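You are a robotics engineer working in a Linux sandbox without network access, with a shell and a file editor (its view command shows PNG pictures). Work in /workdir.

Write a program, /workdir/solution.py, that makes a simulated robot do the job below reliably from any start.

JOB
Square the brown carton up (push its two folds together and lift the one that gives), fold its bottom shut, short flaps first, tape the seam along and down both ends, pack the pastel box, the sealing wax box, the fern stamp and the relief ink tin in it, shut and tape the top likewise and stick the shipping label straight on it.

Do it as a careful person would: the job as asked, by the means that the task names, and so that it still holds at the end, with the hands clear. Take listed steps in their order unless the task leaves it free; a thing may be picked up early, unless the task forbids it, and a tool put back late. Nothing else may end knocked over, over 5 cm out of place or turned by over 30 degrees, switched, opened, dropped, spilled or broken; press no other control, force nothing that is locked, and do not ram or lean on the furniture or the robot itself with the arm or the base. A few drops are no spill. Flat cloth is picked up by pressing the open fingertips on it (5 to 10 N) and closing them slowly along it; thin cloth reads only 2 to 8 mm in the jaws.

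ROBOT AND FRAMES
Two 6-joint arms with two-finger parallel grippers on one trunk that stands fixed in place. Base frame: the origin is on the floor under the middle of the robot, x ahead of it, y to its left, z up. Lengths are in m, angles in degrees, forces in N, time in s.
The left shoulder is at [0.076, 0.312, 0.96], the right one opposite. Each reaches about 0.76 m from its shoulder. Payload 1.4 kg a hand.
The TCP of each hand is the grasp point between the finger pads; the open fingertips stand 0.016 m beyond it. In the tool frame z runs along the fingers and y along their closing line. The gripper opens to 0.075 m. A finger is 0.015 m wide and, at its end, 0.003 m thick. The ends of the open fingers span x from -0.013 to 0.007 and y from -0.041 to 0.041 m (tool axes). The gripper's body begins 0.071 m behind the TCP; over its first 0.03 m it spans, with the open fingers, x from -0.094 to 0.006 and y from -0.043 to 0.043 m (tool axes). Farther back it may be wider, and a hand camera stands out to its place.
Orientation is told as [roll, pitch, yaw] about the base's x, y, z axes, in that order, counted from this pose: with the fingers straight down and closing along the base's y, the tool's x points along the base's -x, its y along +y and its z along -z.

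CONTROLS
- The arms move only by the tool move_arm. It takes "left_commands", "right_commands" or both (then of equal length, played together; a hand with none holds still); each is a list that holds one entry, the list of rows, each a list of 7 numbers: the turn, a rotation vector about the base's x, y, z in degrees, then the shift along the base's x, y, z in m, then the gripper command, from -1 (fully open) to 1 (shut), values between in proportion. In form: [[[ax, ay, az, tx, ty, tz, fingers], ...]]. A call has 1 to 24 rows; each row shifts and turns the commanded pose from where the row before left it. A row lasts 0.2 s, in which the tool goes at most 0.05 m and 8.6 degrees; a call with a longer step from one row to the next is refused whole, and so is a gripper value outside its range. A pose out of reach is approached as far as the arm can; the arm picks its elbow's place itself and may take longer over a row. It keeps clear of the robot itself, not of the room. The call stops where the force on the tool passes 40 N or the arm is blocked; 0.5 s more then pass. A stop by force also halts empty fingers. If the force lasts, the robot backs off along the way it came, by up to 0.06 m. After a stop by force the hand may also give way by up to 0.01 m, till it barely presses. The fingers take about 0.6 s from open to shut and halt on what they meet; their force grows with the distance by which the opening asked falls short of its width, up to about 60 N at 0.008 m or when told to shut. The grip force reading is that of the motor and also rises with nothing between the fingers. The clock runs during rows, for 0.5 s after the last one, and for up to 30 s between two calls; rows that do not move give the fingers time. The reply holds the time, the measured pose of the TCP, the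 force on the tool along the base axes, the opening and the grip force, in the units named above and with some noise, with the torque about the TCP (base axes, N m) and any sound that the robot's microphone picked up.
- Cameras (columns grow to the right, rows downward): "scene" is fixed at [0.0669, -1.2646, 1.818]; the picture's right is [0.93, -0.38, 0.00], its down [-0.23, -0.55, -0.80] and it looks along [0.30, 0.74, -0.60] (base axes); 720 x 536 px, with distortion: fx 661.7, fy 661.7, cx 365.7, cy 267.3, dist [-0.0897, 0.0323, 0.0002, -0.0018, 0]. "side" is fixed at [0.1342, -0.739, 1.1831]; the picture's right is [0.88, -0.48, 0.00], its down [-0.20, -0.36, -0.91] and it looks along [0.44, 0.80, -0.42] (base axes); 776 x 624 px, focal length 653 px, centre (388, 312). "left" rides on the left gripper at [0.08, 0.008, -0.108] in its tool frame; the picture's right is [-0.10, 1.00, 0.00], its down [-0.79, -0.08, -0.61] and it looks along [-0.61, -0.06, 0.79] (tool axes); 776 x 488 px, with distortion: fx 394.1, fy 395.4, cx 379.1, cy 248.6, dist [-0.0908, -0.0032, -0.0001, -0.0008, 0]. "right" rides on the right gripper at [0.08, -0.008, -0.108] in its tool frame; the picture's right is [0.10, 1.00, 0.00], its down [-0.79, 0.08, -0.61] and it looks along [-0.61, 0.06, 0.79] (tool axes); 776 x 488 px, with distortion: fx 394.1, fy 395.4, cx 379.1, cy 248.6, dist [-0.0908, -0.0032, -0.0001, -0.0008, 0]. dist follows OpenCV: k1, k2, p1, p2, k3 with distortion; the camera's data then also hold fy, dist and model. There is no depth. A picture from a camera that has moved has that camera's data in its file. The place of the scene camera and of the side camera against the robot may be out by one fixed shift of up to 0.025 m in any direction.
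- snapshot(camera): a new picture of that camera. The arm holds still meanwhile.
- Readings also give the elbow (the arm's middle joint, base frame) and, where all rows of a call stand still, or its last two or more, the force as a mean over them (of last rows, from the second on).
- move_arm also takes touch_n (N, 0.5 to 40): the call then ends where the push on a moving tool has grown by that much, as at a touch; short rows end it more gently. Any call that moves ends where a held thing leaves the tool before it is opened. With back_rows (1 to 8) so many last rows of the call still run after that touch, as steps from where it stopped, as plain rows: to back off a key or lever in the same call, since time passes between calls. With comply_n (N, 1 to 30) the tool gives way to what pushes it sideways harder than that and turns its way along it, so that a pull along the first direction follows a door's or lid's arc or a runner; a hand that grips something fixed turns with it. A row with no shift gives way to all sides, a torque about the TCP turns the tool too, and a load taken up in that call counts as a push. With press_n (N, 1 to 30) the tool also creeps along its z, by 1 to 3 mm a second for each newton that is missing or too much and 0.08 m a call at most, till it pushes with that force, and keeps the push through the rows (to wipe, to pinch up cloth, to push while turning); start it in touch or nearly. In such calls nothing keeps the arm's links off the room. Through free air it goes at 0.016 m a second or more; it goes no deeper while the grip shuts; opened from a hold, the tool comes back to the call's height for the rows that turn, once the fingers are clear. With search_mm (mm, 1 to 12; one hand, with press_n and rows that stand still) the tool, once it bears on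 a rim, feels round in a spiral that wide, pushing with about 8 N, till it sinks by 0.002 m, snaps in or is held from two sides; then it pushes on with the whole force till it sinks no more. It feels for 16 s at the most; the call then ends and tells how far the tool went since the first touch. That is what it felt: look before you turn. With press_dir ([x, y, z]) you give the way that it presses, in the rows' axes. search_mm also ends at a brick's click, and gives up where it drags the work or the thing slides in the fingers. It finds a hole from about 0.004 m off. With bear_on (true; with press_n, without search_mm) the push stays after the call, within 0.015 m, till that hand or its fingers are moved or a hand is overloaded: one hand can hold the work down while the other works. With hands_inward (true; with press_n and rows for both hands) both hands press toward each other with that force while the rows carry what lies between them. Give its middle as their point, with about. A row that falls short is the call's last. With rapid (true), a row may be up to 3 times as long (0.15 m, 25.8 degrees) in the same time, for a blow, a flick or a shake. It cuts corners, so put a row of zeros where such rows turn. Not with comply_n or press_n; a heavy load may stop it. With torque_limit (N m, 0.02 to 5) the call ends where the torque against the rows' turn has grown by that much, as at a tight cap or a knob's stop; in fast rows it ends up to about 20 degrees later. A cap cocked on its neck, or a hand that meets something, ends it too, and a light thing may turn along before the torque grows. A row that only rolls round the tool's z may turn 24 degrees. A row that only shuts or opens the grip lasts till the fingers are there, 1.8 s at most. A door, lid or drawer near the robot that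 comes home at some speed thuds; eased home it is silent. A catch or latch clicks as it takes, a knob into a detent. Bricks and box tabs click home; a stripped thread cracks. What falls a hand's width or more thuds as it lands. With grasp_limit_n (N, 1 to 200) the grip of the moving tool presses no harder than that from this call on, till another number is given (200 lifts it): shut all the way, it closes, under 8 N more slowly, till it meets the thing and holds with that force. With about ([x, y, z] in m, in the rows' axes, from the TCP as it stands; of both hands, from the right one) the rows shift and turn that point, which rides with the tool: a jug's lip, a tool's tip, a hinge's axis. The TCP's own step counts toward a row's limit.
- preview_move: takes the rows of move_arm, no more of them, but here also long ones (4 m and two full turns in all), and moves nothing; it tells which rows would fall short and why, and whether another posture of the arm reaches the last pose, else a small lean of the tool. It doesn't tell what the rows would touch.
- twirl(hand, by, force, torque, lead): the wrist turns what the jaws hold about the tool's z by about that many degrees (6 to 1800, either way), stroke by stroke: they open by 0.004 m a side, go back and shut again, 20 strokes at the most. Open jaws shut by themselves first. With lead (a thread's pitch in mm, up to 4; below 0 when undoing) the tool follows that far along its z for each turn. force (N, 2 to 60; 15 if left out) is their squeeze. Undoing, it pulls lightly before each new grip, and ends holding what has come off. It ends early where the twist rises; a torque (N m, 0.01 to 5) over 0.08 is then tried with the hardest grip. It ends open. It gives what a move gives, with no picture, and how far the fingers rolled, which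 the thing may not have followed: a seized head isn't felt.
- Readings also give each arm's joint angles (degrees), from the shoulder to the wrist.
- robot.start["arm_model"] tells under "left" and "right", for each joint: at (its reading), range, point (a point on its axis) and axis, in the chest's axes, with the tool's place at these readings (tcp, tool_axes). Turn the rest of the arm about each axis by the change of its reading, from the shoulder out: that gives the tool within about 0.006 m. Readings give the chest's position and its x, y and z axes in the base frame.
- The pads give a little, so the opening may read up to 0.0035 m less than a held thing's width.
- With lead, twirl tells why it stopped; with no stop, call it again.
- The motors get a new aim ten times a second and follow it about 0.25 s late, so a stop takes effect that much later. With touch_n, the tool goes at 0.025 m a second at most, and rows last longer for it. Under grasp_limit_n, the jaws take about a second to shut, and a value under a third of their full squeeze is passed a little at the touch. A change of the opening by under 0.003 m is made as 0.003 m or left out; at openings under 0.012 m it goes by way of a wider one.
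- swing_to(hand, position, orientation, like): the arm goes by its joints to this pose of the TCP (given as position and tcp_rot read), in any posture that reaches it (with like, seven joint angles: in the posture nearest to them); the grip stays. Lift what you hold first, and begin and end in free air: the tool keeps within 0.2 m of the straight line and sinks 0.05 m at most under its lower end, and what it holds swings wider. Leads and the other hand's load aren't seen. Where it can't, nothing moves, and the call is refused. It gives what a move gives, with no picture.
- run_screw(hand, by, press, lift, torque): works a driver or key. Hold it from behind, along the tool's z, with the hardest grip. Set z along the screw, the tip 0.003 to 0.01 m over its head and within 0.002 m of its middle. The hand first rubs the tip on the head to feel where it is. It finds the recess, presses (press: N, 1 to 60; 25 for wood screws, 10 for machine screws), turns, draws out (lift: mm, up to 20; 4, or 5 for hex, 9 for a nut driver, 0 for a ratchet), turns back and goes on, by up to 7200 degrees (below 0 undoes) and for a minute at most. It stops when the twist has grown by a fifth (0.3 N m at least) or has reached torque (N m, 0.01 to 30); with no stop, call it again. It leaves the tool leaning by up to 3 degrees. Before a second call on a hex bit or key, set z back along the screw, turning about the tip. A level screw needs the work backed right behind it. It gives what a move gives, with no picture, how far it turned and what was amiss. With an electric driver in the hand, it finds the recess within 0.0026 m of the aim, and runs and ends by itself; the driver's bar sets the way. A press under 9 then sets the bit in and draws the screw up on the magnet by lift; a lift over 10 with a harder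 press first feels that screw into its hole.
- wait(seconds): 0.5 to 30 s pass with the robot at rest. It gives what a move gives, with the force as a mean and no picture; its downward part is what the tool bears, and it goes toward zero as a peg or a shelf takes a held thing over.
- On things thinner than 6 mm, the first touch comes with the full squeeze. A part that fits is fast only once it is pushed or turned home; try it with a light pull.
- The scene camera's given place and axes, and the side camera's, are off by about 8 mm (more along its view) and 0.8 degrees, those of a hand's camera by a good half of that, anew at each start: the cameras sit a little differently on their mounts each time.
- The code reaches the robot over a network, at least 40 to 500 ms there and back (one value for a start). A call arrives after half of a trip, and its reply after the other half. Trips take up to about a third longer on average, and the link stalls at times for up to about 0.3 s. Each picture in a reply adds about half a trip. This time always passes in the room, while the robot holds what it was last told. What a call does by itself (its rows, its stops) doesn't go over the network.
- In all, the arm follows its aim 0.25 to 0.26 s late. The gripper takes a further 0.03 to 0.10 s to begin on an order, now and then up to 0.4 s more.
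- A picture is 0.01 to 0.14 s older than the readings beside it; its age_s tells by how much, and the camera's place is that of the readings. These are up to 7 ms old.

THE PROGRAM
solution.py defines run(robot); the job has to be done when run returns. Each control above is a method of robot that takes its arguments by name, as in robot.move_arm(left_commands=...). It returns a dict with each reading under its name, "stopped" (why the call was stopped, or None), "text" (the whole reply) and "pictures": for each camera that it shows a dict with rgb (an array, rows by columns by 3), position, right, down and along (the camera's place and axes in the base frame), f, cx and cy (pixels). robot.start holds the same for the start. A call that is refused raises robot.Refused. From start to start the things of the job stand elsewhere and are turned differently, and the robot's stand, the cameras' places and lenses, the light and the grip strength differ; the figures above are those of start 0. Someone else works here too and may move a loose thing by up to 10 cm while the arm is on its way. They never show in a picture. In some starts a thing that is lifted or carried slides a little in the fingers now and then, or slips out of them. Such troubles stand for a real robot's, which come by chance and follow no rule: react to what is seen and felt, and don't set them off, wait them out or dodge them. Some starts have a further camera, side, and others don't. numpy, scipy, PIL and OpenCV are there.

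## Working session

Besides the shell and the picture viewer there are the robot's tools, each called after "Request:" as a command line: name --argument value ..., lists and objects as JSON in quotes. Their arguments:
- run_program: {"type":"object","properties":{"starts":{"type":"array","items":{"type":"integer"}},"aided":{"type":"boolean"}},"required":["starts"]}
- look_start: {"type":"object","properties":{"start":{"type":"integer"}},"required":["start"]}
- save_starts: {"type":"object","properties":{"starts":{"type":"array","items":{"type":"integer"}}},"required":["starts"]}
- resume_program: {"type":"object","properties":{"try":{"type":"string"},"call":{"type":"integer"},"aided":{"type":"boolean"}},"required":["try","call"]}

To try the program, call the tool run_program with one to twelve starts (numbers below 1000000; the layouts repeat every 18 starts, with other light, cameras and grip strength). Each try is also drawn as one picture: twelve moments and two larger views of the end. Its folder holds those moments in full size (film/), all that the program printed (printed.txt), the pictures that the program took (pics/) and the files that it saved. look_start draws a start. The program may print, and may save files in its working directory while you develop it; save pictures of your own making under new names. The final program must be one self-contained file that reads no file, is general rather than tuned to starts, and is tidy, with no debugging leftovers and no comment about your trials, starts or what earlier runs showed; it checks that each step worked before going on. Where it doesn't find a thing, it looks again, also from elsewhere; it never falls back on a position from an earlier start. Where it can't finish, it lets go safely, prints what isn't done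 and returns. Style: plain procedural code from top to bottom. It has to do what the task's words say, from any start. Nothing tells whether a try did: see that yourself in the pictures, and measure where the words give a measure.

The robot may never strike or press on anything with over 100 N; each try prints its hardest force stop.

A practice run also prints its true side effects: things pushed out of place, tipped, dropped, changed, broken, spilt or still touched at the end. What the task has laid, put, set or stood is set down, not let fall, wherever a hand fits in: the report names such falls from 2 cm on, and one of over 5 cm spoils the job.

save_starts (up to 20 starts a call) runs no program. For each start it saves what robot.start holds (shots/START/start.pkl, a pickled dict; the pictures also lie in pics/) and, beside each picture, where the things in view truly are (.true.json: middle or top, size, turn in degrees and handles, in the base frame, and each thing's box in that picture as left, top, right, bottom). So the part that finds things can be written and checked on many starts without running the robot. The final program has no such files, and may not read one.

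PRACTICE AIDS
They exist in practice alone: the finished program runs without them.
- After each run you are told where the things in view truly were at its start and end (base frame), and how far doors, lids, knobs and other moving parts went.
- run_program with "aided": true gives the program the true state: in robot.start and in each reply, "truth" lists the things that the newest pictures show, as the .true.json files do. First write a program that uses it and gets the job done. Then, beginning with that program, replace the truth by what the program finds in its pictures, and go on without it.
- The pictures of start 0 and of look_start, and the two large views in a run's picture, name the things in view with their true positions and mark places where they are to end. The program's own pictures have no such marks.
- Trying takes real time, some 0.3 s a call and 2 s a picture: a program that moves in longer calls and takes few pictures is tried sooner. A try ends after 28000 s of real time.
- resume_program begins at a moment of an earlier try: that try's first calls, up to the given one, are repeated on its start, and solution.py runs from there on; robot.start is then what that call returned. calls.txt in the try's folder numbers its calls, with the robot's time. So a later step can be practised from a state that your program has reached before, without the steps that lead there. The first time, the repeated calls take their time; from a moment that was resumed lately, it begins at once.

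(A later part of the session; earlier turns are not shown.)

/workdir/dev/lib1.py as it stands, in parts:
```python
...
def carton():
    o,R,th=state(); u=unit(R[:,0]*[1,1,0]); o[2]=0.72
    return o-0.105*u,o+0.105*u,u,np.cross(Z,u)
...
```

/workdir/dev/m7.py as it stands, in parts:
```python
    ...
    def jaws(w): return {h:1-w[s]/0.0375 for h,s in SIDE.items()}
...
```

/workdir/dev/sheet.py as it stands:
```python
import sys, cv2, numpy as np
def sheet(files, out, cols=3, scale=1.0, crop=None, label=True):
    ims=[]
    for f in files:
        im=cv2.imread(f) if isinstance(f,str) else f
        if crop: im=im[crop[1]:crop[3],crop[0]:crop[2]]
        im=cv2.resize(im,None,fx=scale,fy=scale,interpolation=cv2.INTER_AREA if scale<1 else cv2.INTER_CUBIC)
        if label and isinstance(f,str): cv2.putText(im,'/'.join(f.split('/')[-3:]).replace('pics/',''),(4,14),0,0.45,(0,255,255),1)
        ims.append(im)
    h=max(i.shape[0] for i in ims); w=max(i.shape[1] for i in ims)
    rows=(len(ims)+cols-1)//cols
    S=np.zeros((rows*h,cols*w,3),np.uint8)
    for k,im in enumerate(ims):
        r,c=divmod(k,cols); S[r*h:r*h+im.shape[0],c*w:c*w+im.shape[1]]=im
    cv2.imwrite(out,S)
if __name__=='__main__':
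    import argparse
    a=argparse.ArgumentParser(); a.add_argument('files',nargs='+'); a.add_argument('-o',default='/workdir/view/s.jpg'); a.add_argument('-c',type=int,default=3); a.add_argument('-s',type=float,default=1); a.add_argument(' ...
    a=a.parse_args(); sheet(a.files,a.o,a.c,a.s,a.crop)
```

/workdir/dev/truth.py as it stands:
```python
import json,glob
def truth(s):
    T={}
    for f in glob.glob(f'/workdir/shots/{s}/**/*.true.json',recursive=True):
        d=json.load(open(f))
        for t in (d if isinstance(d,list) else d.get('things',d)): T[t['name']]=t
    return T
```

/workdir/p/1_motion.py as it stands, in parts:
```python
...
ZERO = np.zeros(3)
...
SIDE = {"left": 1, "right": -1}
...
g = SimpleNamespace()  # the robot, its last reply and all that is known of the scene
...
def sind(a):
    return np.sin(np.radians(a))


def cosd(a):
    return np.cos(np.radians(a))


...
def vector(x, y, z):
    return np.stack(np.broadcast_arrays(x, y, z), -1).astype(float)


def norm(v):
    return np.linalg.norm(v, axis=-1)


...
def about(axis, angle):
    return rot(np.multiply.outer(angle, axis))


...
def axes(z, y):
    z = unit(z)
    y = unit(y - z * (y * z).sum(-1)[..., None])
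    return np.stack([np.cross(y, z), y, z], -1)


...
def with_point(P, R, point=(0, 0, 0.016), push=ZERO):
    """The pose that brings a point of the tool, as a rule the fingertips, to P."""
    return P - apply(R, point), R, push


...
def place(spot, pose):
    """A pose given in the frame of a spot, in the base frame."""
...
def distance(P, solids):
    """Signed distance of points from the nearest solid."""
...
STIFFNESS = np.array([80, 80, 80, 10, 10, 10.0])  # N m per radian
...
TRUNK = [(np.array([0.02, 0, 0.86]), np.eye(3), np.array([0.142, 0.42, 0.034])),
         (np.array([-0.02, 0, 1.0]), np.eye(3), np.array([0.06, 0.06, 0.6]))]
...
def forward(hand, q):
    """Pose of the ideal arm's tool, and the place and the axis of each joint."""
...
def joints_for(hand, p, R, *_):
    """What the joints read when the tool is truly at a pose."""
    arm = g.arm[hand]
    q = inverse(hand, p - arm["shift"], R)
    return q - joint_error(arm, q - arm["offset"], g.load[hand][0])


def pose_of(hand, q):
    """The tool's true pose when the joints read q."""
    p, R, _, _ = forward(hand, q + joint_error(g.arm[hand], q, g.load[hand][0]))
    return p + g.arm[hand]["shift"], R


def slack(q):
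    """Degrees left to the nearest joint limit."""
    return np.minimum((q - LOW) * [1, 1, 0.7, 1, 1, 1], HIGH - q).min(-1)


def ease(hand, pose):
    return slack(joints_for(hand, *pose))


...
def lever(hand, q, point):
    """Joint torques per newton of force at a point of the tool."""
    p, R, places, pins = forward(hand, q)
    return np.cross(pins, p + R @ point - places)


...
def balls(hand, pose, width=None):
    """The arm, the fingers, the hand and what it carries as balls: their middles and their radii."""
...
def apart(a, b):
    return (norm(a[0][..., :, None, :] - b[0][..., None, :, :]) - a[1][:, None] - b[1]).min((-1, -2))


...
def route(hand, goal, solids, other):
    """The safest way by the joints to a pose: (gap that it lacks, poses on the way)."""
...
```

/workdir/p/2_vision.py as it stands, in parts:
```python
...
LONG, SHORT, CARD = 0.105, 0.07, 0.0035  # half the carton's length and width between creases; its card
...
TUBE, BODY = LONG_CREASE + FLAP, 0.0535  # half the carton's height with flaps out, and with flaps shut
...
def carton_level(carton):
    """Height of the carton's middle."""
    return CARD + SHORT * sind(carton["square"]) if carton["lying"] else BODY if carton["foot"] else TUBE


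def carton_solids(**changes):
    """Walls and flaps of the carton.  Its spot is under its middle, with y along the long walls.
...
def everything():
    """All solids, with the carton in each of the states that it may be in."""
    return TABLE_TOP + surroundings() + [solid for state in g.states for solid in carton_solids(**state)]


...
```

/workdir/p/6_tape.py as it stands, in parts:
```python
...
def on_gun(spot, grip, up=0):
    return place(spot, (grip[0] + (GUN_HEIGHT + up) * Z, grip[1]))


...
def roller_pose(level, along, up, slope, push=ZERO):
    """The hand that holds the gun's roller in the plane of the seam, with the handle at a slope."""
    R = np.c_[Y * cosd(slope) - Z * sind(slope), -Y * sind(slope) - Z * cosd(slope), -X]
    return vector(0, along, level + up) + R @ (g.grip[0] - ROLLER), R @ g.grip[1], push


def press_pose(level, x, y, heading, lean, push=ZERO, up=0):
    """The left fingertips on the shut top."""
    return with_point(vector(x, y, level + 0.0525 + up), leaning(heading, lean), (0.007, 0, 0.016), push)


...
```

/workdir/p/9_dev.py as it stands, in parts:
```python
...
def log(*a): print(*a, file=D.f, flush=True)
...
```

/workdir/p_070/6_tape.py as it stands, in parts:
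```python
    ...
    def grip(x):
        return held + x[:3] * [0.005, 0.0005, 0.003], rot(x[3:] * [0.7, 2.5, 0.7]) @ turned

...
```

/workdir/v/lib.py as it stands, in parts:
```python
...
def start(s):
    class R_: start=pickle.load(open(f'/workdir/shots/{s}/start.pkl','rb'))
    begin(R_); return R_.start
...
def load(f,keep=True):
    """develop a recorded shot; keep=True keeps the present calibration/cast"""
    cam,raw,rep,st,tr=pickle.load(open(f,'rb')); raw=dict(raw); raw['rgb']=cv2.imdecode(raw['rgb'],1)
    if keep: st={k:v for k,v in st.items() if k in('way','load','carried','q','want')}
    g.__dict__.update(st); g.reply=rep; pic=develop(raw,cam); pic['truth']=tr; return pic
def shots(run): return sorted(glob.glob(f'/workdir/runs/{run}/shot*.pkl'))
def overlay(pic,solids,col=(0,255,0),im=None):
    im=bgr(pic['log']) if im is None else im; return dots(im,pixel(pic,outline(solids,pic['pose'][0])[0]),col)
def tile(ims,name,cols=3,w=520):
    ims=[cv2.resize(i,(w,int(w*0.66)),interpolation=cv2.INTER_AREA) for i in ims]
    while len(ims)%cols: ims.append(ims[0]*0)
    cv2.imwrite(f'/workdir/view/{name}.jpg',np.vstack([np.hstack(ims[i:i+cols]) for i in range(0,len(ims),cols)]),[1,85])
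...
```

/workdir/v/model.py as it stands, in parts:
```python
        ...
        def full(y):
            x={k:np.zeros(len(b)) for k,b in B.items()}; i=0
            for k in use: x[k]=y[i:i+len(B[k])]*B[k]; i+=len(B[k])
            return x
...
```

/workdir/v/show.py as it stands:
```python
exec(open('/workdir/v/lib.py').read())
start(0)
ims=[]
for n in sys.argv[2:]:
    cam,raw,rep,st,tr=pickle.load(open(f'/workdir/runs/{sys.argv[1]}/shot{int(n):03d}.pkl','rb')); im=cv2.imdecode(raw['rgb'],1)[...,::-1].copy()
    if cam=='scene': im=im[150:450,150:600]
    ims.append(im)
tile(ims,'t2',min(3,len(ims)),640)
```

```bash
cd /workdir; cat > v/t1.py <<'E'
exec(open('/workdir/v/lib.py').read())
start(0); log=print
pic=load('/workdir/runs/080_start54/shot063.pkl',False)
print(g.carton, g.stand, g.table, g.board)
lv=carton_level(g.carton)
p,R,_=roller_pose(lv,-0.16,0.11,72)
g.want['right']=place(g.carton['spot'],(p-0.06*X,R))
g.want['left']=(np.array([0.487,-0.01,0.98]),place(g.carton['spot'],press_pose(lv,0.053,0.045,-146,72))[1],ZERO)
g.jaws['left']=0
print(g.want['right'][0], g.states)
lack,path=route('right',on_gun(g.stand,g.grip,0.065),everything(),balls('left',g.want['left']))
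print(lack,[joints_for('right',*p) for p in [g.want['right']]+path])
qs=[joints_for('right',*p) for p in [g.want['right']]+path]
for a,b in zip(qs,qs[1:]):
    for s in np.linspace(0,1,8):
        ps=pose_of('right',a+s*(b-a)); P,r=balls('right',ps); G=P[29:]
        print(ps[0],'roller',G[3],'hub',G[4:].mean(0),'carton %.3f'%(distance(G,carton_solids())-r[29:]).min(),'own %.3f'%apart((P[:11],r[:11]),(G,r[29:])),'left %.3f'%apart(balls('left',g.want['left']),(G,r[29:])), 'gun z-axis', (ps[1]@g.grip[1].T)[:,2])
E
python v/t1.py; python v/show.py 080_start60 33 34 35
```

```text
{'lying': False, 'square': np.float64(87.91785028158587), 'foot': 0, 'flaps': array([58.209, 51.926, 90.09 , 86.636]), 'spot': array([ 0.457, -0.117, 45.961])} [ 0.449 -0.589 39.557] [ 0.358 -0.532  0.   ] [ 0.768 -0.532  0.   ]
[ 0.601 -0.329  1.129] [{'flaps': array([90., 90., 90., 90.])}, {'flaps': array([52., 52., 90., 90.])}, {'flaps': array([90., 24., 90., 90.])}, {'flaps': array([24., 90., 90., 90.])}, {'flaps': array([48., 24., 90., 90.])}, {'flaps': array([24., 48., 90., 90.])}]
0.0 [array([-19.497,  35.279,  52.712,  31.688,  23.042,  -6.778]), array([-19.497,  21.273,  52.708,  31.69 ,  23.042,  -6.778]), array([-34.499,  58.984,  57.866,  60.81 ,  77.563, 108.559]), array([-34.499,  58.984,  57.859,  60.805,  77.563, 108.559])]
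[ 0.601 -0.329  1.129] roller [ 0.532 -0.273  0.953] hub [ 0.593 -0.333  1.034] carton 0.061 own 0.121 left 0.236 gun z-axis [-0.695 -0.719 -0.   ]
[ 0.595 -0.327  1.147] roller [ 0.532 -0.273  0.968] hub [ 0.591 -0.332  1.052] carton 0.069 own 0.121 left 0.235 gun z-axis [-0.695 -0.719 -0.015]
[ 0.589 -0.325  1.165] roller [ 0.531 -0.273  0.983] hub [ 0.587 -0.331  1.07 ] carton 0.078 own 0.121 left 0.234 gun z-axis [-0.694 -0.719 -0.03 ]
[ 0.582 -0.322  1.182] roller [ 0.53  -0.273  0.998] hub [ 0.584 -0.329  1.087] carton 0.087 own 0.121 left 0.235 gun z-axis [-0.693 -0.72  -0.045]
[ 0.574 -0.32   1.199] roller [ 0.529 -0.272  1.013] hub [ 0.579 -0.328  1.105] carton 0.097 own 0.121 left 0.236 gun z-axis [-0.691 -0.72  -0.06 ]
[ 0.566 -0.317  1.216] roller [ 0.527 -0.271  1.028] hub [ 0.574 -0.326  1.122] carton 0.108 own 0.121 left 0.237 gun z-axis [-0.689 -0.721 -0.075]
[ 0.557 -0.314  1.233] roller [ 0.525 -0.271  1.043] hub [ 0.569 -0.324  1.139] carton 0.119 own 0.121 left 0.240 gun z-axis [-0.686 -0.722 -0.089]
[ 0.548 -0.31   1.249] roller [ 0.522 -0.27   1.058] hub [ 0.562 -0.322  1.156] carton 0.131 own 0.121 left 0.242 gun z-axis [-0.683 -0.723 -0.104]
[ 0.548 -0.31   1.249] roller [ 0.522 -0.27   1.058] hub [ 0.562 -0.322  1.156] carton 0.131 own 0.121 left 0.242 gun z-axis [-0.683 -0.723 -0.104]
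[ 0.57  -0.343  1.187] roller [ 0.491 -0.251  1.032] hub [ 0.548 -0.332  1.095] carton 0.099 own 0.131 left 0.215 gun z-axis [-0.832 -0.553  0.044]
[ 0.584 -0.374  1.126] roller [ 0.488 -0.232  1.03 ] hub [ 0.538 -0.336  1.052] carton 0.080 own 0.139 left 0.196 gun z-axis [-0.893 -0.377  0.247]
[ 0.59  -0.405  1.064] roller [ 0.517 -0.225  1.032] hub [ 0.539 -0.34   1.018] carton 0.069 own 0.145 left 0.192 gun z-axis [-0.854 -0.216  0.473]
[ 0.59  -0.437  1.001] roller [ 0.571 -0.241  1.019] hub [ 0.551 -0.352  0.983] carton 0.071 own 0.149 left 0.215 gun z-axis [-0.721 -0.092  0.686]
[ 0.58  -0.468  0.936] roller [ 0.632 -0.283  0.979] hub [ 0.568 -0.374  0.939] carton 0.104 own 0.153 left 0.262 gun z-axis [-0.515 -0.014  0.857]
[ 0.559 -0.499  0.87 ] roller [ 0.679 -0.348  0.909] hub [ 0.58  -0.407  0.883] carton 0.132 own 0.154 left 0.334 gun z-axis [-0.264  0.015  0.965]
[ 0.525 -0.526  0.806] roller [ 0.694 -0.426  0.814] hub [ 0.578 -0.448  0.814] carton 0.168 own 0.155 left 0.402 gun z-axis [ 0. -0.  1.]
[ 0.525 -0.526  0.806] roller [ 0.694 -0.426  0.814] hub [ 0.578 -0.448  0.814] carton 0.168 own 0.155 left 0.402 gun z-axis [ 0. -0.  1.]
[ 0.525 -0.526  0.806] roller [ 0.694 -0.426  0.814] hub [ 0.578 -0.448  0.814] carton 0.168 own 0.155 left 0.402 gun z-axis [ 0. -0.  1.]
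[ 0.525 -0.526  0.806] roller [ 0.694 -0.426  0.814] hub [ 0.578 -0.448  0.814] carton 0.168 own 0.155 left 0.402 gun z-axis [ 0. -0.  1.]
[ 0.525 -0.526  0.806] roller [ 0.694 -0.426  0.814] hub [ 0.578 -0.448  0.814] carton 0.168 own 0.155 left 0.402 gun z-axis [ 0. -0.  1.]
[ 0.525 -0.526  0.806] roller [ 0.694 -0.426  0.814] hub [ 0.578 -0.448  0.814] carton 0.169 own 0.155 left 0.402 gun z-axis [ 0. -0.  1.]
[ 0.525 -0.526  0.806] roller [ 0.694 -0.426  0.814] hub [ 0.578 -0.448  0.814] carton 0.169 own 0.155 left 0.402 gun z-axis [ 0. -0.  1.]
[ 0.525 -0.526  0.806] roller [ 0.694 -0.426  0.814] hub [ 0.578 -0.448  0.814] carton 0.169 own 0.155 left 0.402 gun z-axis [ 0. -0.  1.]
[ 0.525 -0.526  0.806] roller [ 0.694 -0.426  0.814] hub [ 0.578 -0.448  0.814] carton 0.169 own 0.155 left 0.402 gun z-axis [ 0. -0.  1.]
```

View /workdir/view/t2.jpg

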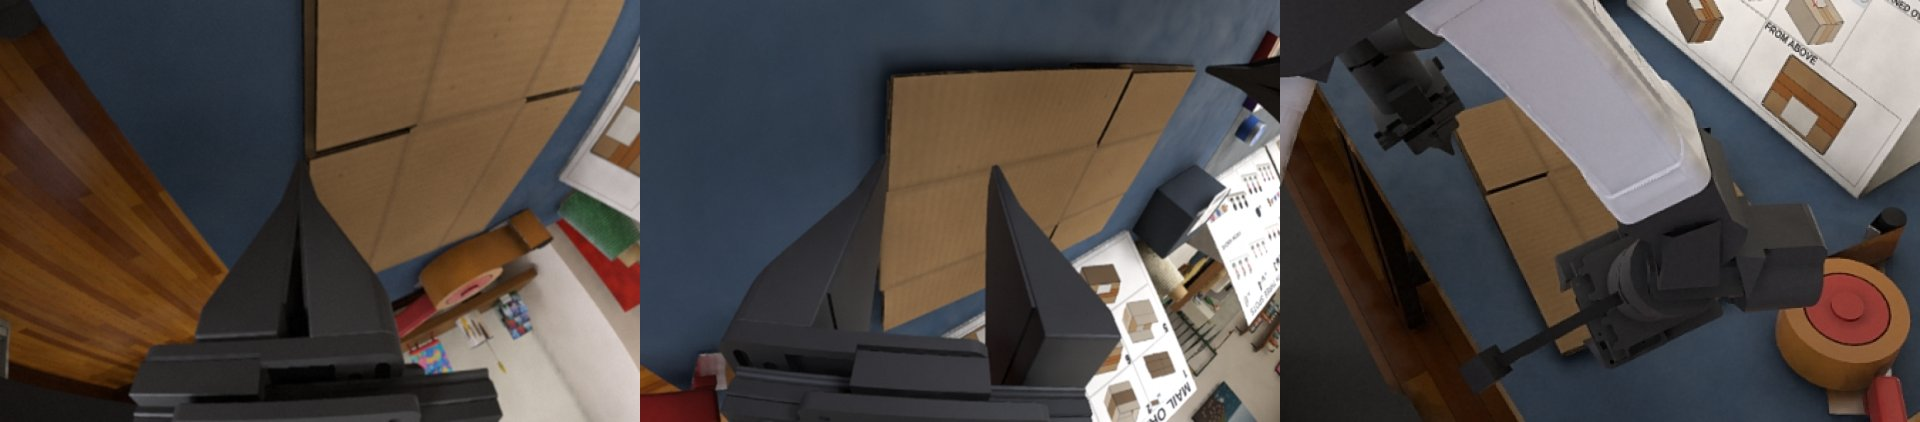

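```bash
cd /workdir; sed -n 1,30p runs/080_start60/log.txt | grep -E "table|errors|fit" | cut -c1-250; cat > v/t1.py <<'E'
exec(open('/workdir/v/lib.py').read())
start(0); log=print
ims=[]
for n in (27,28,29,33,34,35):
    pic=load(f'/workdir/runs/080_start60/shot{n:03d}.pkl',False)
    im=overlay(pic,carton_solids())
    ims.append(im)
print(g.carton,g.arm,g.scene_error)
tile(ims,'t2',3,640)
E
python v/t1.py
```

```text
{'lying': True, 'square': np.float64(1.5491548463360163), 'foot': 0, 'flaps': array([0., 0., 0., 0.]), 'spot': array([ 0.456, -0.182, -7.59 ])} {'left': {'offset': array([ 0.283,  0.767, -0.224,  2.288,  2.544, -5.159]), 'give': array([0.069, 0.162, 0.163]), 'mount': array([-0.007,  0.002,  0.002, -0.484, -0.651, -0.212]), 'shift': array([ 0.007, -0.01 ,  0.   ])}, 'right': {'offset': array([ 1.1  , -0.419, -0.702,  1.851,  2.372, -1.607]), 'give': array([0.087, 0.152, 0.146]), 'mount': array([-0.012,  0.007,  0.001, -0.23 , -0.004, -0.074]), 'shift': array([ 0.007,  0.003, -0.007])}} [-0.006 -0.004 -0.009 -0.211  0.398 -0.411]
```

View /workdir/view/t2.jpg

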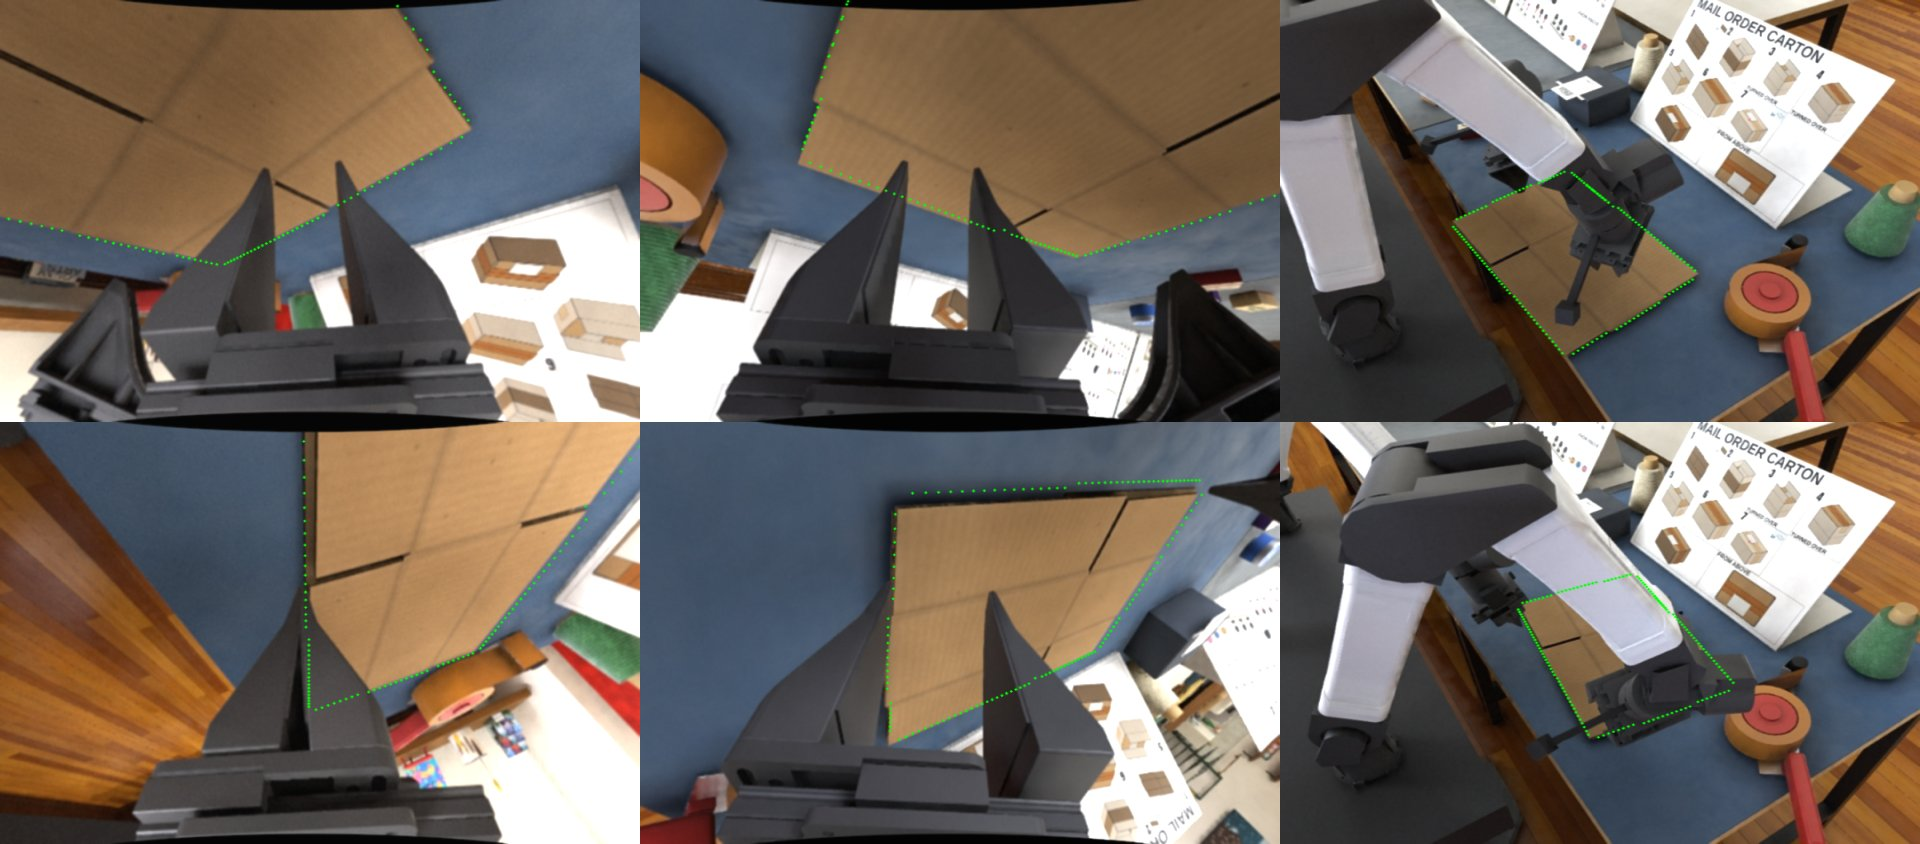

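```bash
cd /workdir; cat > v/t1.py <<'E'
import glob,re
# drag styles used: print lines of drags with tracking
for f in sorted(glob.glob('/workdir/runs/0[78]*/log.txt')):
    L=open(f).read().split('\n')
    for i,l in enumerate(L):
        m=re.match(r't[\d.]+ L (\S+) e(\S+)/\d+ F(\S+) m\d+ w(29|30)\.\d R (\S+) e(\S+)/\d+ F(\S+) m\d+ w(29|30)',l)
        if m and int(m.group(3).split(',')[2])<-4 and 'th2' in L[i+1]: print(f[14:26],l[:120],'\n   ',L[i+1][:150])
E
python v/t1.py | tail -12
```

```text
080_start37/ t259.3 L 319,-88,745 e-4,5,0/1 F1,-1,-8 m37 w29.8 R 395,-320,747 e-7,0,2/1 F2,0,-11 m45 w29.8  
    t263.4 L 358,-102,748 e-3,2,3/1 F1,-1,-2 m30 w29.8 R 419,-335,747 e-3,2,2/1 F1,0,-2 m50 w29.8  | c467,-196,727 psi16 th2 
080_start39/ t324.1 L 398,-193,742 e-5,4,-3/1 F1,-1,-7 m14 w29.7 R 386,-438,746 e-6,4,1/1 F2,-1,-9 m47 w29.7  
    t328.8 L 428,-104,745 e2,0,1/1 F-1,2,2 m32 w29.7 R 451,-347,747 e2,0,2/0 F1,0,-2 m53 w29.7  | c530,-228,726 psi6 th2 
080_start40/ t347.9 L 286,-90,743 e-5,6,-2/2 F1,-1,-7 m42 w30.4 R 353,-341,747 e-5,1,2/1 F2,0,-11 m35 w29.7  
    t351.6 L 360,-143,744 e-1,4,-2/1 F0,-1,0 m21 w30.4 R 404,-400,748 e6,-1,3/1 F0,0,-1 m48 w29.7  | c425,-281,726 psi-8 th2 
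080_start47/ t282.5 L 309,-61,743 e-4,5,-1/2 F2,-2,-10 m53 w30.1 R 386,-300,747 e-7,-2,2/1 F2,1,-12 m44 w29.7  
    t287.8 L 436,-147,743 e1,5,-1/1 F0,-1,0 m12 w30.1 R 399,-395,748 e1,-1,3/0 F1,0,-3 m48 w29.7  | c427,-275,727 psi-8 th2 
080_start60/ t245.2 L 335,-70,743 e-6,6,-2/1 F1,0,-6 m39 w30.1 R 357,-316,745 e-7,-1,0/2 F2,1,-10 m34 w29.7  
    t250.6 L 468,-57,742 e-2,4,-3/1 F0,0,1 m19 w30.1 R 430,-298,746 e2,0,1/0 F1,0,-2 m47 w29.9  | c456,-185,726 psi-8 th2 
080_start60/ t391.0 L 406,-41,741 e-6,9,-4/2 F0,-1,-6 m33 w30.1 R 355,-286,744 e-8,1,-1/2 F2,0,-10 m30 w30.4  
    t394.8 L 392,-42,744 e1,5,-1/1 F0,0,1 m37 w30.1 R 352,-285,746 e2,0,1/1 F-1,0,2 m27 w30.4  | c460,-184,726 psi-10 th2 
```

```bash
cd /workdir; cat v/lay.py | head -40; cat > v/t1.py <<'E'
exec(open('/workdir/v/lib.py').read())
start(0); log=print
pic=load('/workdir/runs/080_start54/shot063.pkl',False)
lv=carton_level(g.carton)
for spot in ([0.457,-0.117,46],[0.44,-0.15,45],[0.45,-0.18,40]):
  spot=np.array(spot)
  for head,lean,y in ((-90,48,0.04),(-90,40,0.04),(-90,34,0.045),(-90,28,0.05),(-90,22,0.055),(-90,28,0.07),(-90,20,0.07),(-90,20,0.085)):
    L=place(spot,press_pose(lv,0,y,head,lean)); q=joints_for('left',*L)
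    give=np.degrees(lever('left',q,0.014*Z)@(-10*Z)/STIFFNESS)
    turn,shift=norm(give@forward('left',q)[3]),norm(np.radians(give)@lever('left',q,ZERO))
    gaps=[apart(balls('left',L,0.044),balls('right',place(spot,roller_pose(lv,*s)))) for s in ((-0.09,0.074,70),(-0.06,0.063,71),(-0.03,0.063,72))]
    print(spot,lean,y,'q',q.round(),'ease %.0f turn %.1f shift %.3f'%(slack(q),turn,shift),np.round(gaps,3))
E
python v/t1.py
```

```text
exec(open('/workdir/v/lib.py').read())
D=SimpleNamespace(); log=lambda *a:None
def layout(s):
    """world as in the truth; table, board and gun from the (uncalibrated) scene picture"""
    st=start(s); f=f'/tmp/lay{s}.pkl'; t=truth(s)
    if not os.path.exists(f):
        pics=[develop(st['pictures']['scene'],'scene')]; g.table,g.board=find_table(pics)
        if s==15: g.table=np.array([0.21,-0.57,0])
        fl=find_flat_carton(pics); g.carton={'spot':fl}
        c=t['brown carton']; sp=np.r_[(np.array(c['centre'])+0.07*about(Z,c['yaw'])[:,0])[:2],c['yaw']+90]; off=(sp-fl)*[1,1,0]
        gun=find_gun(pics,facing(0.24,-0.28)+10*Z,(0.26,0.22))
        if gun is None: print('no gun',s)
        if s in (13,17): gun=np.array([0.015,-0.27,-30])-off+(s==13)*np.array([-0.05,-0.06,0])
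        pickle.dump((g.table+off,g.board+off,sp,None if gun is None else gun+off,off),open(f,'wb'))
    g.table,g.board,sp,g.gun,off=pickle.load(open(f,'rb')); g.home=g.gun
    g.carton={"spot":sp,"lying":True,"square":2,"foot":0,"flaps":np.zeros(4)}
    sp=lambda n:np.r_[t[n]['centre'][:2],t[n]['yaw']+90*(t[n]['size'][1]>t[n]['size'][0])]
    g.goods={n:sp(n) for n in GOODS}; g.feeder=sp('shipping label'); g.feeder[2]=wrap(g.feeder[2],180); return off
[ 0.457 -0.117 46.   ] 48 0.04 q [49. 27. 97.  6. 95.  3.] ease 37 turn 16.3 shift 0.093 [0.112 0.082 0.053]
[ 0.457 -0.117 46.   ] 40 0.04 q [48. 32. 84. 21. 94.  3.] ease 28 turn 14.6 shift 0.083 [0.106 0.081 0.052]
[ 0.457 -0.117 46.   ] 34 0.045 q [48. 36. 75. 33. 94.  3.] ease 22 turn 13.1 shift 0.074 [0.1   0.079 0.055]
[ 0.457 -0.117 46.   ] 28 0.05 q [48. 41. 64. 44. 93.  4.] ease 14 turn 11.5 shift 0.065 [0.093 0.072 0.049]
[ 0.457 -0.117 46.   ] 22 0.055 q [48. 47. 51. 56. 93.  4.] ease 5 turn 9.8 shift 0.056 [0.086 0.065 0.042]
[ 0.457 -0.117 46.   ] 28 0.07 q [48. 36. 73. 41. 93.  4.] ease 20 turn 11.3 shift 0.063 [0.111 0.089 0.064]
[ 0.457 -0.117 46.   ] 20 0.07 q [48. 46. 54. 57. 93.  4.] ease 7 turn 9.1 shift 0.052 [0.095 0.074 0.049]
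[ 0.457 -0.117 46.   ] 20 0.085 q [48. 41. 62. 54. 93.  4.] ease 13 turn 9.0 shift 0.051 [0.109 0.087 0.061]
[ 0.44 -0.15 45.  ] 48 0.04 q [53. 30. 92.  8. 97.  5.] ease 34 turn 16.4 shift 0.095 [0.112 0.082 0.053]
[ 0.44 -0.15 45.  ] 40 0.04 q [52. 35. 79. 23. 96.  6.] ease 24 turn 14.7 shift 0.084 [0.106 0.081 0.052]
[ 0.44 -0.15 45.  ] 34 0.045 q [52. 39. 69. 35. 95.  6.] ease 17 turn 13.2 shift 0.075 [0.1   0.079 0.055]
[ 0.44 -0.15 45.  ] 28 0.05 q [52. 45. 57. 47. 95.  6.] ease 9 turn 11.6 shift 0.066 [0.093 0.072 0.049]
[ 0.44 -0.15 45.  ] 22 0.055 q [52. 53. 41. 61. 94.  6.] ease -2 turn 9.9 shift 0.057 [0.086 0.065 0.042]
[ 0.44 -0.15 45.  ] 28 0.07 q [52. 39. 67. 43. 95.  6.] ease 16 turn 11.4 shift 0.064 [0.111 0.089 0.064]
[ 0.44 -0.15 45.  ] 20 0.07 q [52. 51. 45. 61. 94.  6.] ease 1 turn 9.2 shift 0.053 [0.095 0.074 0.049]
[ 0.44 -0.15 45.  ] 20 0.085 q [52. 45. 55. 57. 94.  7.] ease 8 turn 9.1 shift 0.052 [0.109 0.087 0.061]
[ 0.45 -0.18 40.  ] 48 0.04 q [53. 36. 82. 11. 93.  2.] ease 27 turn 16.8 shift 0.099 [0.112 0.082 0.053]
[ 0.45 -0.18 40.  ] 40 0.04 q [52. 42. 67. 28. 93.  2.] ease 16 turn 15.0 shift 0.088 [0.106 0.081 0.052]
[ 0.45 -0.18 40.  ] 34 0.045 q [52. 48. 55. 41. 93.  2.] ease 7 turn 13.5 shift 0.079 [0.1   0.079 0.055]
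[ 0.45 -0.18 40.  ] 28 0.05 q [52. 56. 37. 56. 92.  2.] ease -5 turn 11.8 shift 0.069 [0.093 0.072 0.049]
[ 0.45 -0.18 40.  ] 22 0.055 q [52. 68. 13. 74. 92.  2.] ease -22 turn 9.9 shift 0.057 [0.086 0.065 0.042]
[ 0.45 -0.18 40.  ] 28 0.07 q [52. 48. 52. 49. 92.  2.] ease 6 turn 11.7 shift 0.067 [0.111 0.089 0.064]
[ 0.45 -0.18 40.  ] 20 0.07 q [52. 68. 13. 76. 92.  2.] ease -22 turn 9.3 shift 0.053 [0.095 0.074 0.049]
[ 0.45 -0.18 40.  ] 20 0.085 q [52. 57. 33. 67. 92.  2.] ease -8 turn 9.3 shift 0.054 [0.109 0.087 0.061]
```

```bash
cd /workdir; cat > v/t1.py <<'E'
exec(open('/workdir/v/lib.py').read())
start(0); log=print
pic=load(shots('080_start39')[-1],False)
print(g.carton)
def trunkgap(h,pose):
    P,r=balls(h,pose,0.075); d=(distance(P,TRUNK)-r-np.clip(0.06-1.5*r,-0.005,0.013))[5:]; return d.min(), d.argmin()+5, P[d.argmin()+5]
def cp(hand,P,lean,gap=0,yaw=0.65,ahead=0):
    side=SIDE[hand]; R=axes(vector(sind(lean),-yaw*side,-cosd(lean)),Y)
    return with_point(P+vector(ahead*gap,side*(LONG+CARD+gap),0),R,(0,side*0.0375,0.016))
for spot in ([0.423,-0.094,53],[0.426,-0.127,51],[0.45,-0.134,51],[0.43,-0.15,45],[0.47,-0.095,39]):
  spot=np.array(spot); g.carton.update(spot=spot,flaps=np.full(4,90.),square=90)
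  print(spot)
  for lean,x,z,yaw in ((70,-0.0483,0.028,0.65),(55,-0.052,0.03,0.65),(48,-0.052,0.032,0.65),(40,-0.05,0.034,0.65),(30,-0.0483,0.032,0.65)):
    s=''
    for h in SIDE:
      for gap,up in ((0.025,0.03),(0.012,0),(0,0)):
        pose=place(spot,cp(h,vector(x,0,TUBE+z+up),lean,gap,yaw,1.2*(h=='left' and lean>60))); t=trunkgap(h,pose); s+=' e%.0f t%.0f(%d)'%(ease(h,pose),1000*t[0],t[1])
      P,r=balls(h,pose,0.075); d=distance(P,carton_solids())-r; inner=slice(15,19) if h=='left' else slice(11,15)
      s+=' inner %.0f hand %.0f |'%(1000*d[inner].min(),1000*d[19:].min())
    print('  ',lean,s)
lv=TUBE; spot=np.array([0.45,-0.134,51])
L=place(spot,press_pose(lv,0.053,0.045,-146,72)); q=joints_for('left',*L)
for F in (-9*Z,3*Y-11*Z):
  give=np.degrees(lever('left',q,0.014*Z)@(about(Z,51)@F)/STIFFNESS); print(norm(give@forward('left',q)[3]),norm(np.radians(give)@lever('left',q,ZERO)))
E
python v/t1.py; grep -h -A1 "was blocked (hand" runs/07*/log.txt runs/080*/log.txt | grep "^t" | grep -v -E "w44|w29|w30" | cut -c1-150
```

```text
{'lying': False, 'square': np.float64(86.98479722610092), 'foot': 0, 'flaps': array([94.454, 83.908, 87.846, 90.   ]), 'spot': array([ 0.422, -0.097, 53.731])}
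[ 0.423 -0.094 53.   ]
   70  e5 t-17(27) e3 t-16(27) e1 t-15(27) inner 12 hand 42 | e6 t233(27) e16 t222(27) e16 t213(27) inner 12 hand 42 |
   55  e7 t-27(27) e9 t-30(27) e11 t-21(27) inner 11 hand 45 | e9 t229(27) e18 t218(27) e21 t208(27) inner 11 hand 45 |
   48  e10 t-7(27) e12 t-29(27) e14 t-20(27) inner 11 hand 47 | e7 t232(27) e16 t219(27) e19 t210(27) inner 11 hand 47 |
   40  e13 t16(27) e14 t-12(27) e16 t-7(27) inner 12 hand 49 | e2 t236(5) e12 t226(27) e15 t216(27) inner 12 hand 49 |
   30  e15 t38(27) e16 t11(27) e17 t15(27) inner 13 hand 51 | e-6 t225(5) e5 t232(5) e8 t227(27) inner 13 hand 51 |
[ 0.426 -0.127 51.   ]
   70  e10 t-15(27) e8 t-14(27) e6 t-14(27) inner 12 hand 42 | e-2 t227(27) e7 t216(27) e10 t207(27) inner 12 hand 42 |
   55  e10 t-27(27) e13 t-29(27) e14 t-20(27) inner 11 hand 45 | e4 t223(27) e13 t212(27) e16 t203(27) inner 11 hand 45 |
   48  e13 t-7(27) e15 t-28(27) e16 t-19(27) inner 11 hand 47 | e2 t226(27) e12 t213(27) e14 t204(27) inner 11 hand 47 |
   40  e15 t16(27) e16 t-12(27) e17 t-6(27) inner 12 hand 49 | e-1 t234(5) e8 t220(27) e11 t211(27) inner 12 hand 49 |
   30  e16 t38(27) e17 t11(27) e18 t16(27) inner 13 hand 51 | e-8 t225(5) e3 t231(27) e6 t222(27) inner 13 hand 51 |
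[ 0.45  -0.134 51.   ]
   70  e17 t9(27) e15 t10(27) e7 t10(27) inner 12 hand 42 | e-7 t219(5) e3 t222(5) e7 t228(5) inner 12 hand 42 |
   55  e16 t-13(27) e18 t-5(27) e16 t4(27) inner 11 hand 45 | e-2 t226(5) e8 t230(5) e11 t227(27) inner 11 hand 45 |
   48  e18 t0(27) e19 t-4(27) e20 t5(27) inner 11 hand 47 | e-4 t225(5) e6 t230(5) e10 t228(27) inner 11 hand 47 |
   40  e19 t21(27) e20 t5(27) e21 t14(27) inner 12 hand 49 | e-9 t219(5) e3 t227(5) e6 t233(5) inner 12 hand 49 |
   30  e19 t44(27) e20 t25(27) e21 t31(27) inner 13 hand 51 | e-25 t194(5) e-5 t217(5) e-1 t224(5) inner 13 hand 51 |
[ 0.43 -0.15 45.  ]
   70  e17 t-11(27) e17 t-12(27) e17 t-14(27) inner 12 hand 42 | e5 t203(27) e12 t194(27) e15 t186(27) inner 12 hand 42 |
   55  e24 t-27(27) e26 t-29(27) e24 t-20(27) inner 11 hand 45 | e9 t199(27) e18 t189(27) e21 t181(27) inner 11 hand 45 |
   48  e25 t-7(27) e26 t-28(27) e26 t-19(27) inner 11 hand 47 | e7 t203(27) e16 t191(27) e19 t182(27) inner 11 hand 47 |
   40  e25 t16(27) e26 t-11(27) e27 t-6(27) inner 12 hand 49 | e4 t213(27) e13 t198(27) e16 t189(27) inner 12 hand 49 |
   30  e25 t39(27) e25 t12(27) e26 t16(27) inner 13 hand 51 | e-2 t228(27) e7 t211(27) e10 t202(27) inner 13 hand 51 |
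[ 0.47  -0.095 39.   ]
   70  e26 t32(27) e25 t28(27) e24 t25(27) inner 12 hand 42 | e15 t216(27) e15 t208(27) e16 t201(27) inner 12 hand 42 |
   55  e37 t3(27) e37 t10(27) e37 t18(27) inner 11 hand 45 | e27 t211(27) e27 t203(27) e27 t195(27) inner 11 hand 45 |
   48  e44 t13(27) e44 t11(27) e44 t19(27) inner 11 hand 47 | e27 t215(27) e32 t204(27) e32 t197(27) inner 11 hand 47 |
   40  e45 t31(27) e45 t20(27) e43 t27(27) inner 12 hand 49 | e20 t225(27) e26 t212(27) e28 t204(27) inner 12 hand 49 |
   30  e43 t54(27) e43 t38(27) e43 t44(27) inner 13 hand 51 | e9 t235(5) e17 t225(27) e19 t218(27) inner 13 hand 51 |
12.122277568766865 0.0607993410511819
17.717472575821695 0.08379168205433109
t751.9 L 434,-108,924 e0,0,0/0 F-1,1,2 m36 w43.7 R 671,-292,956 e0,0,0/0 F-1,0,-3 m7 w21.7  | c459,-127,841 psi50 th87 bb72 fb70
t753.1 L 433,-108,923 e0,0,0/0 F1,-1,-1 m36 w43.7  | c459,-127,841 psi51 th87 bb72 fb70
```

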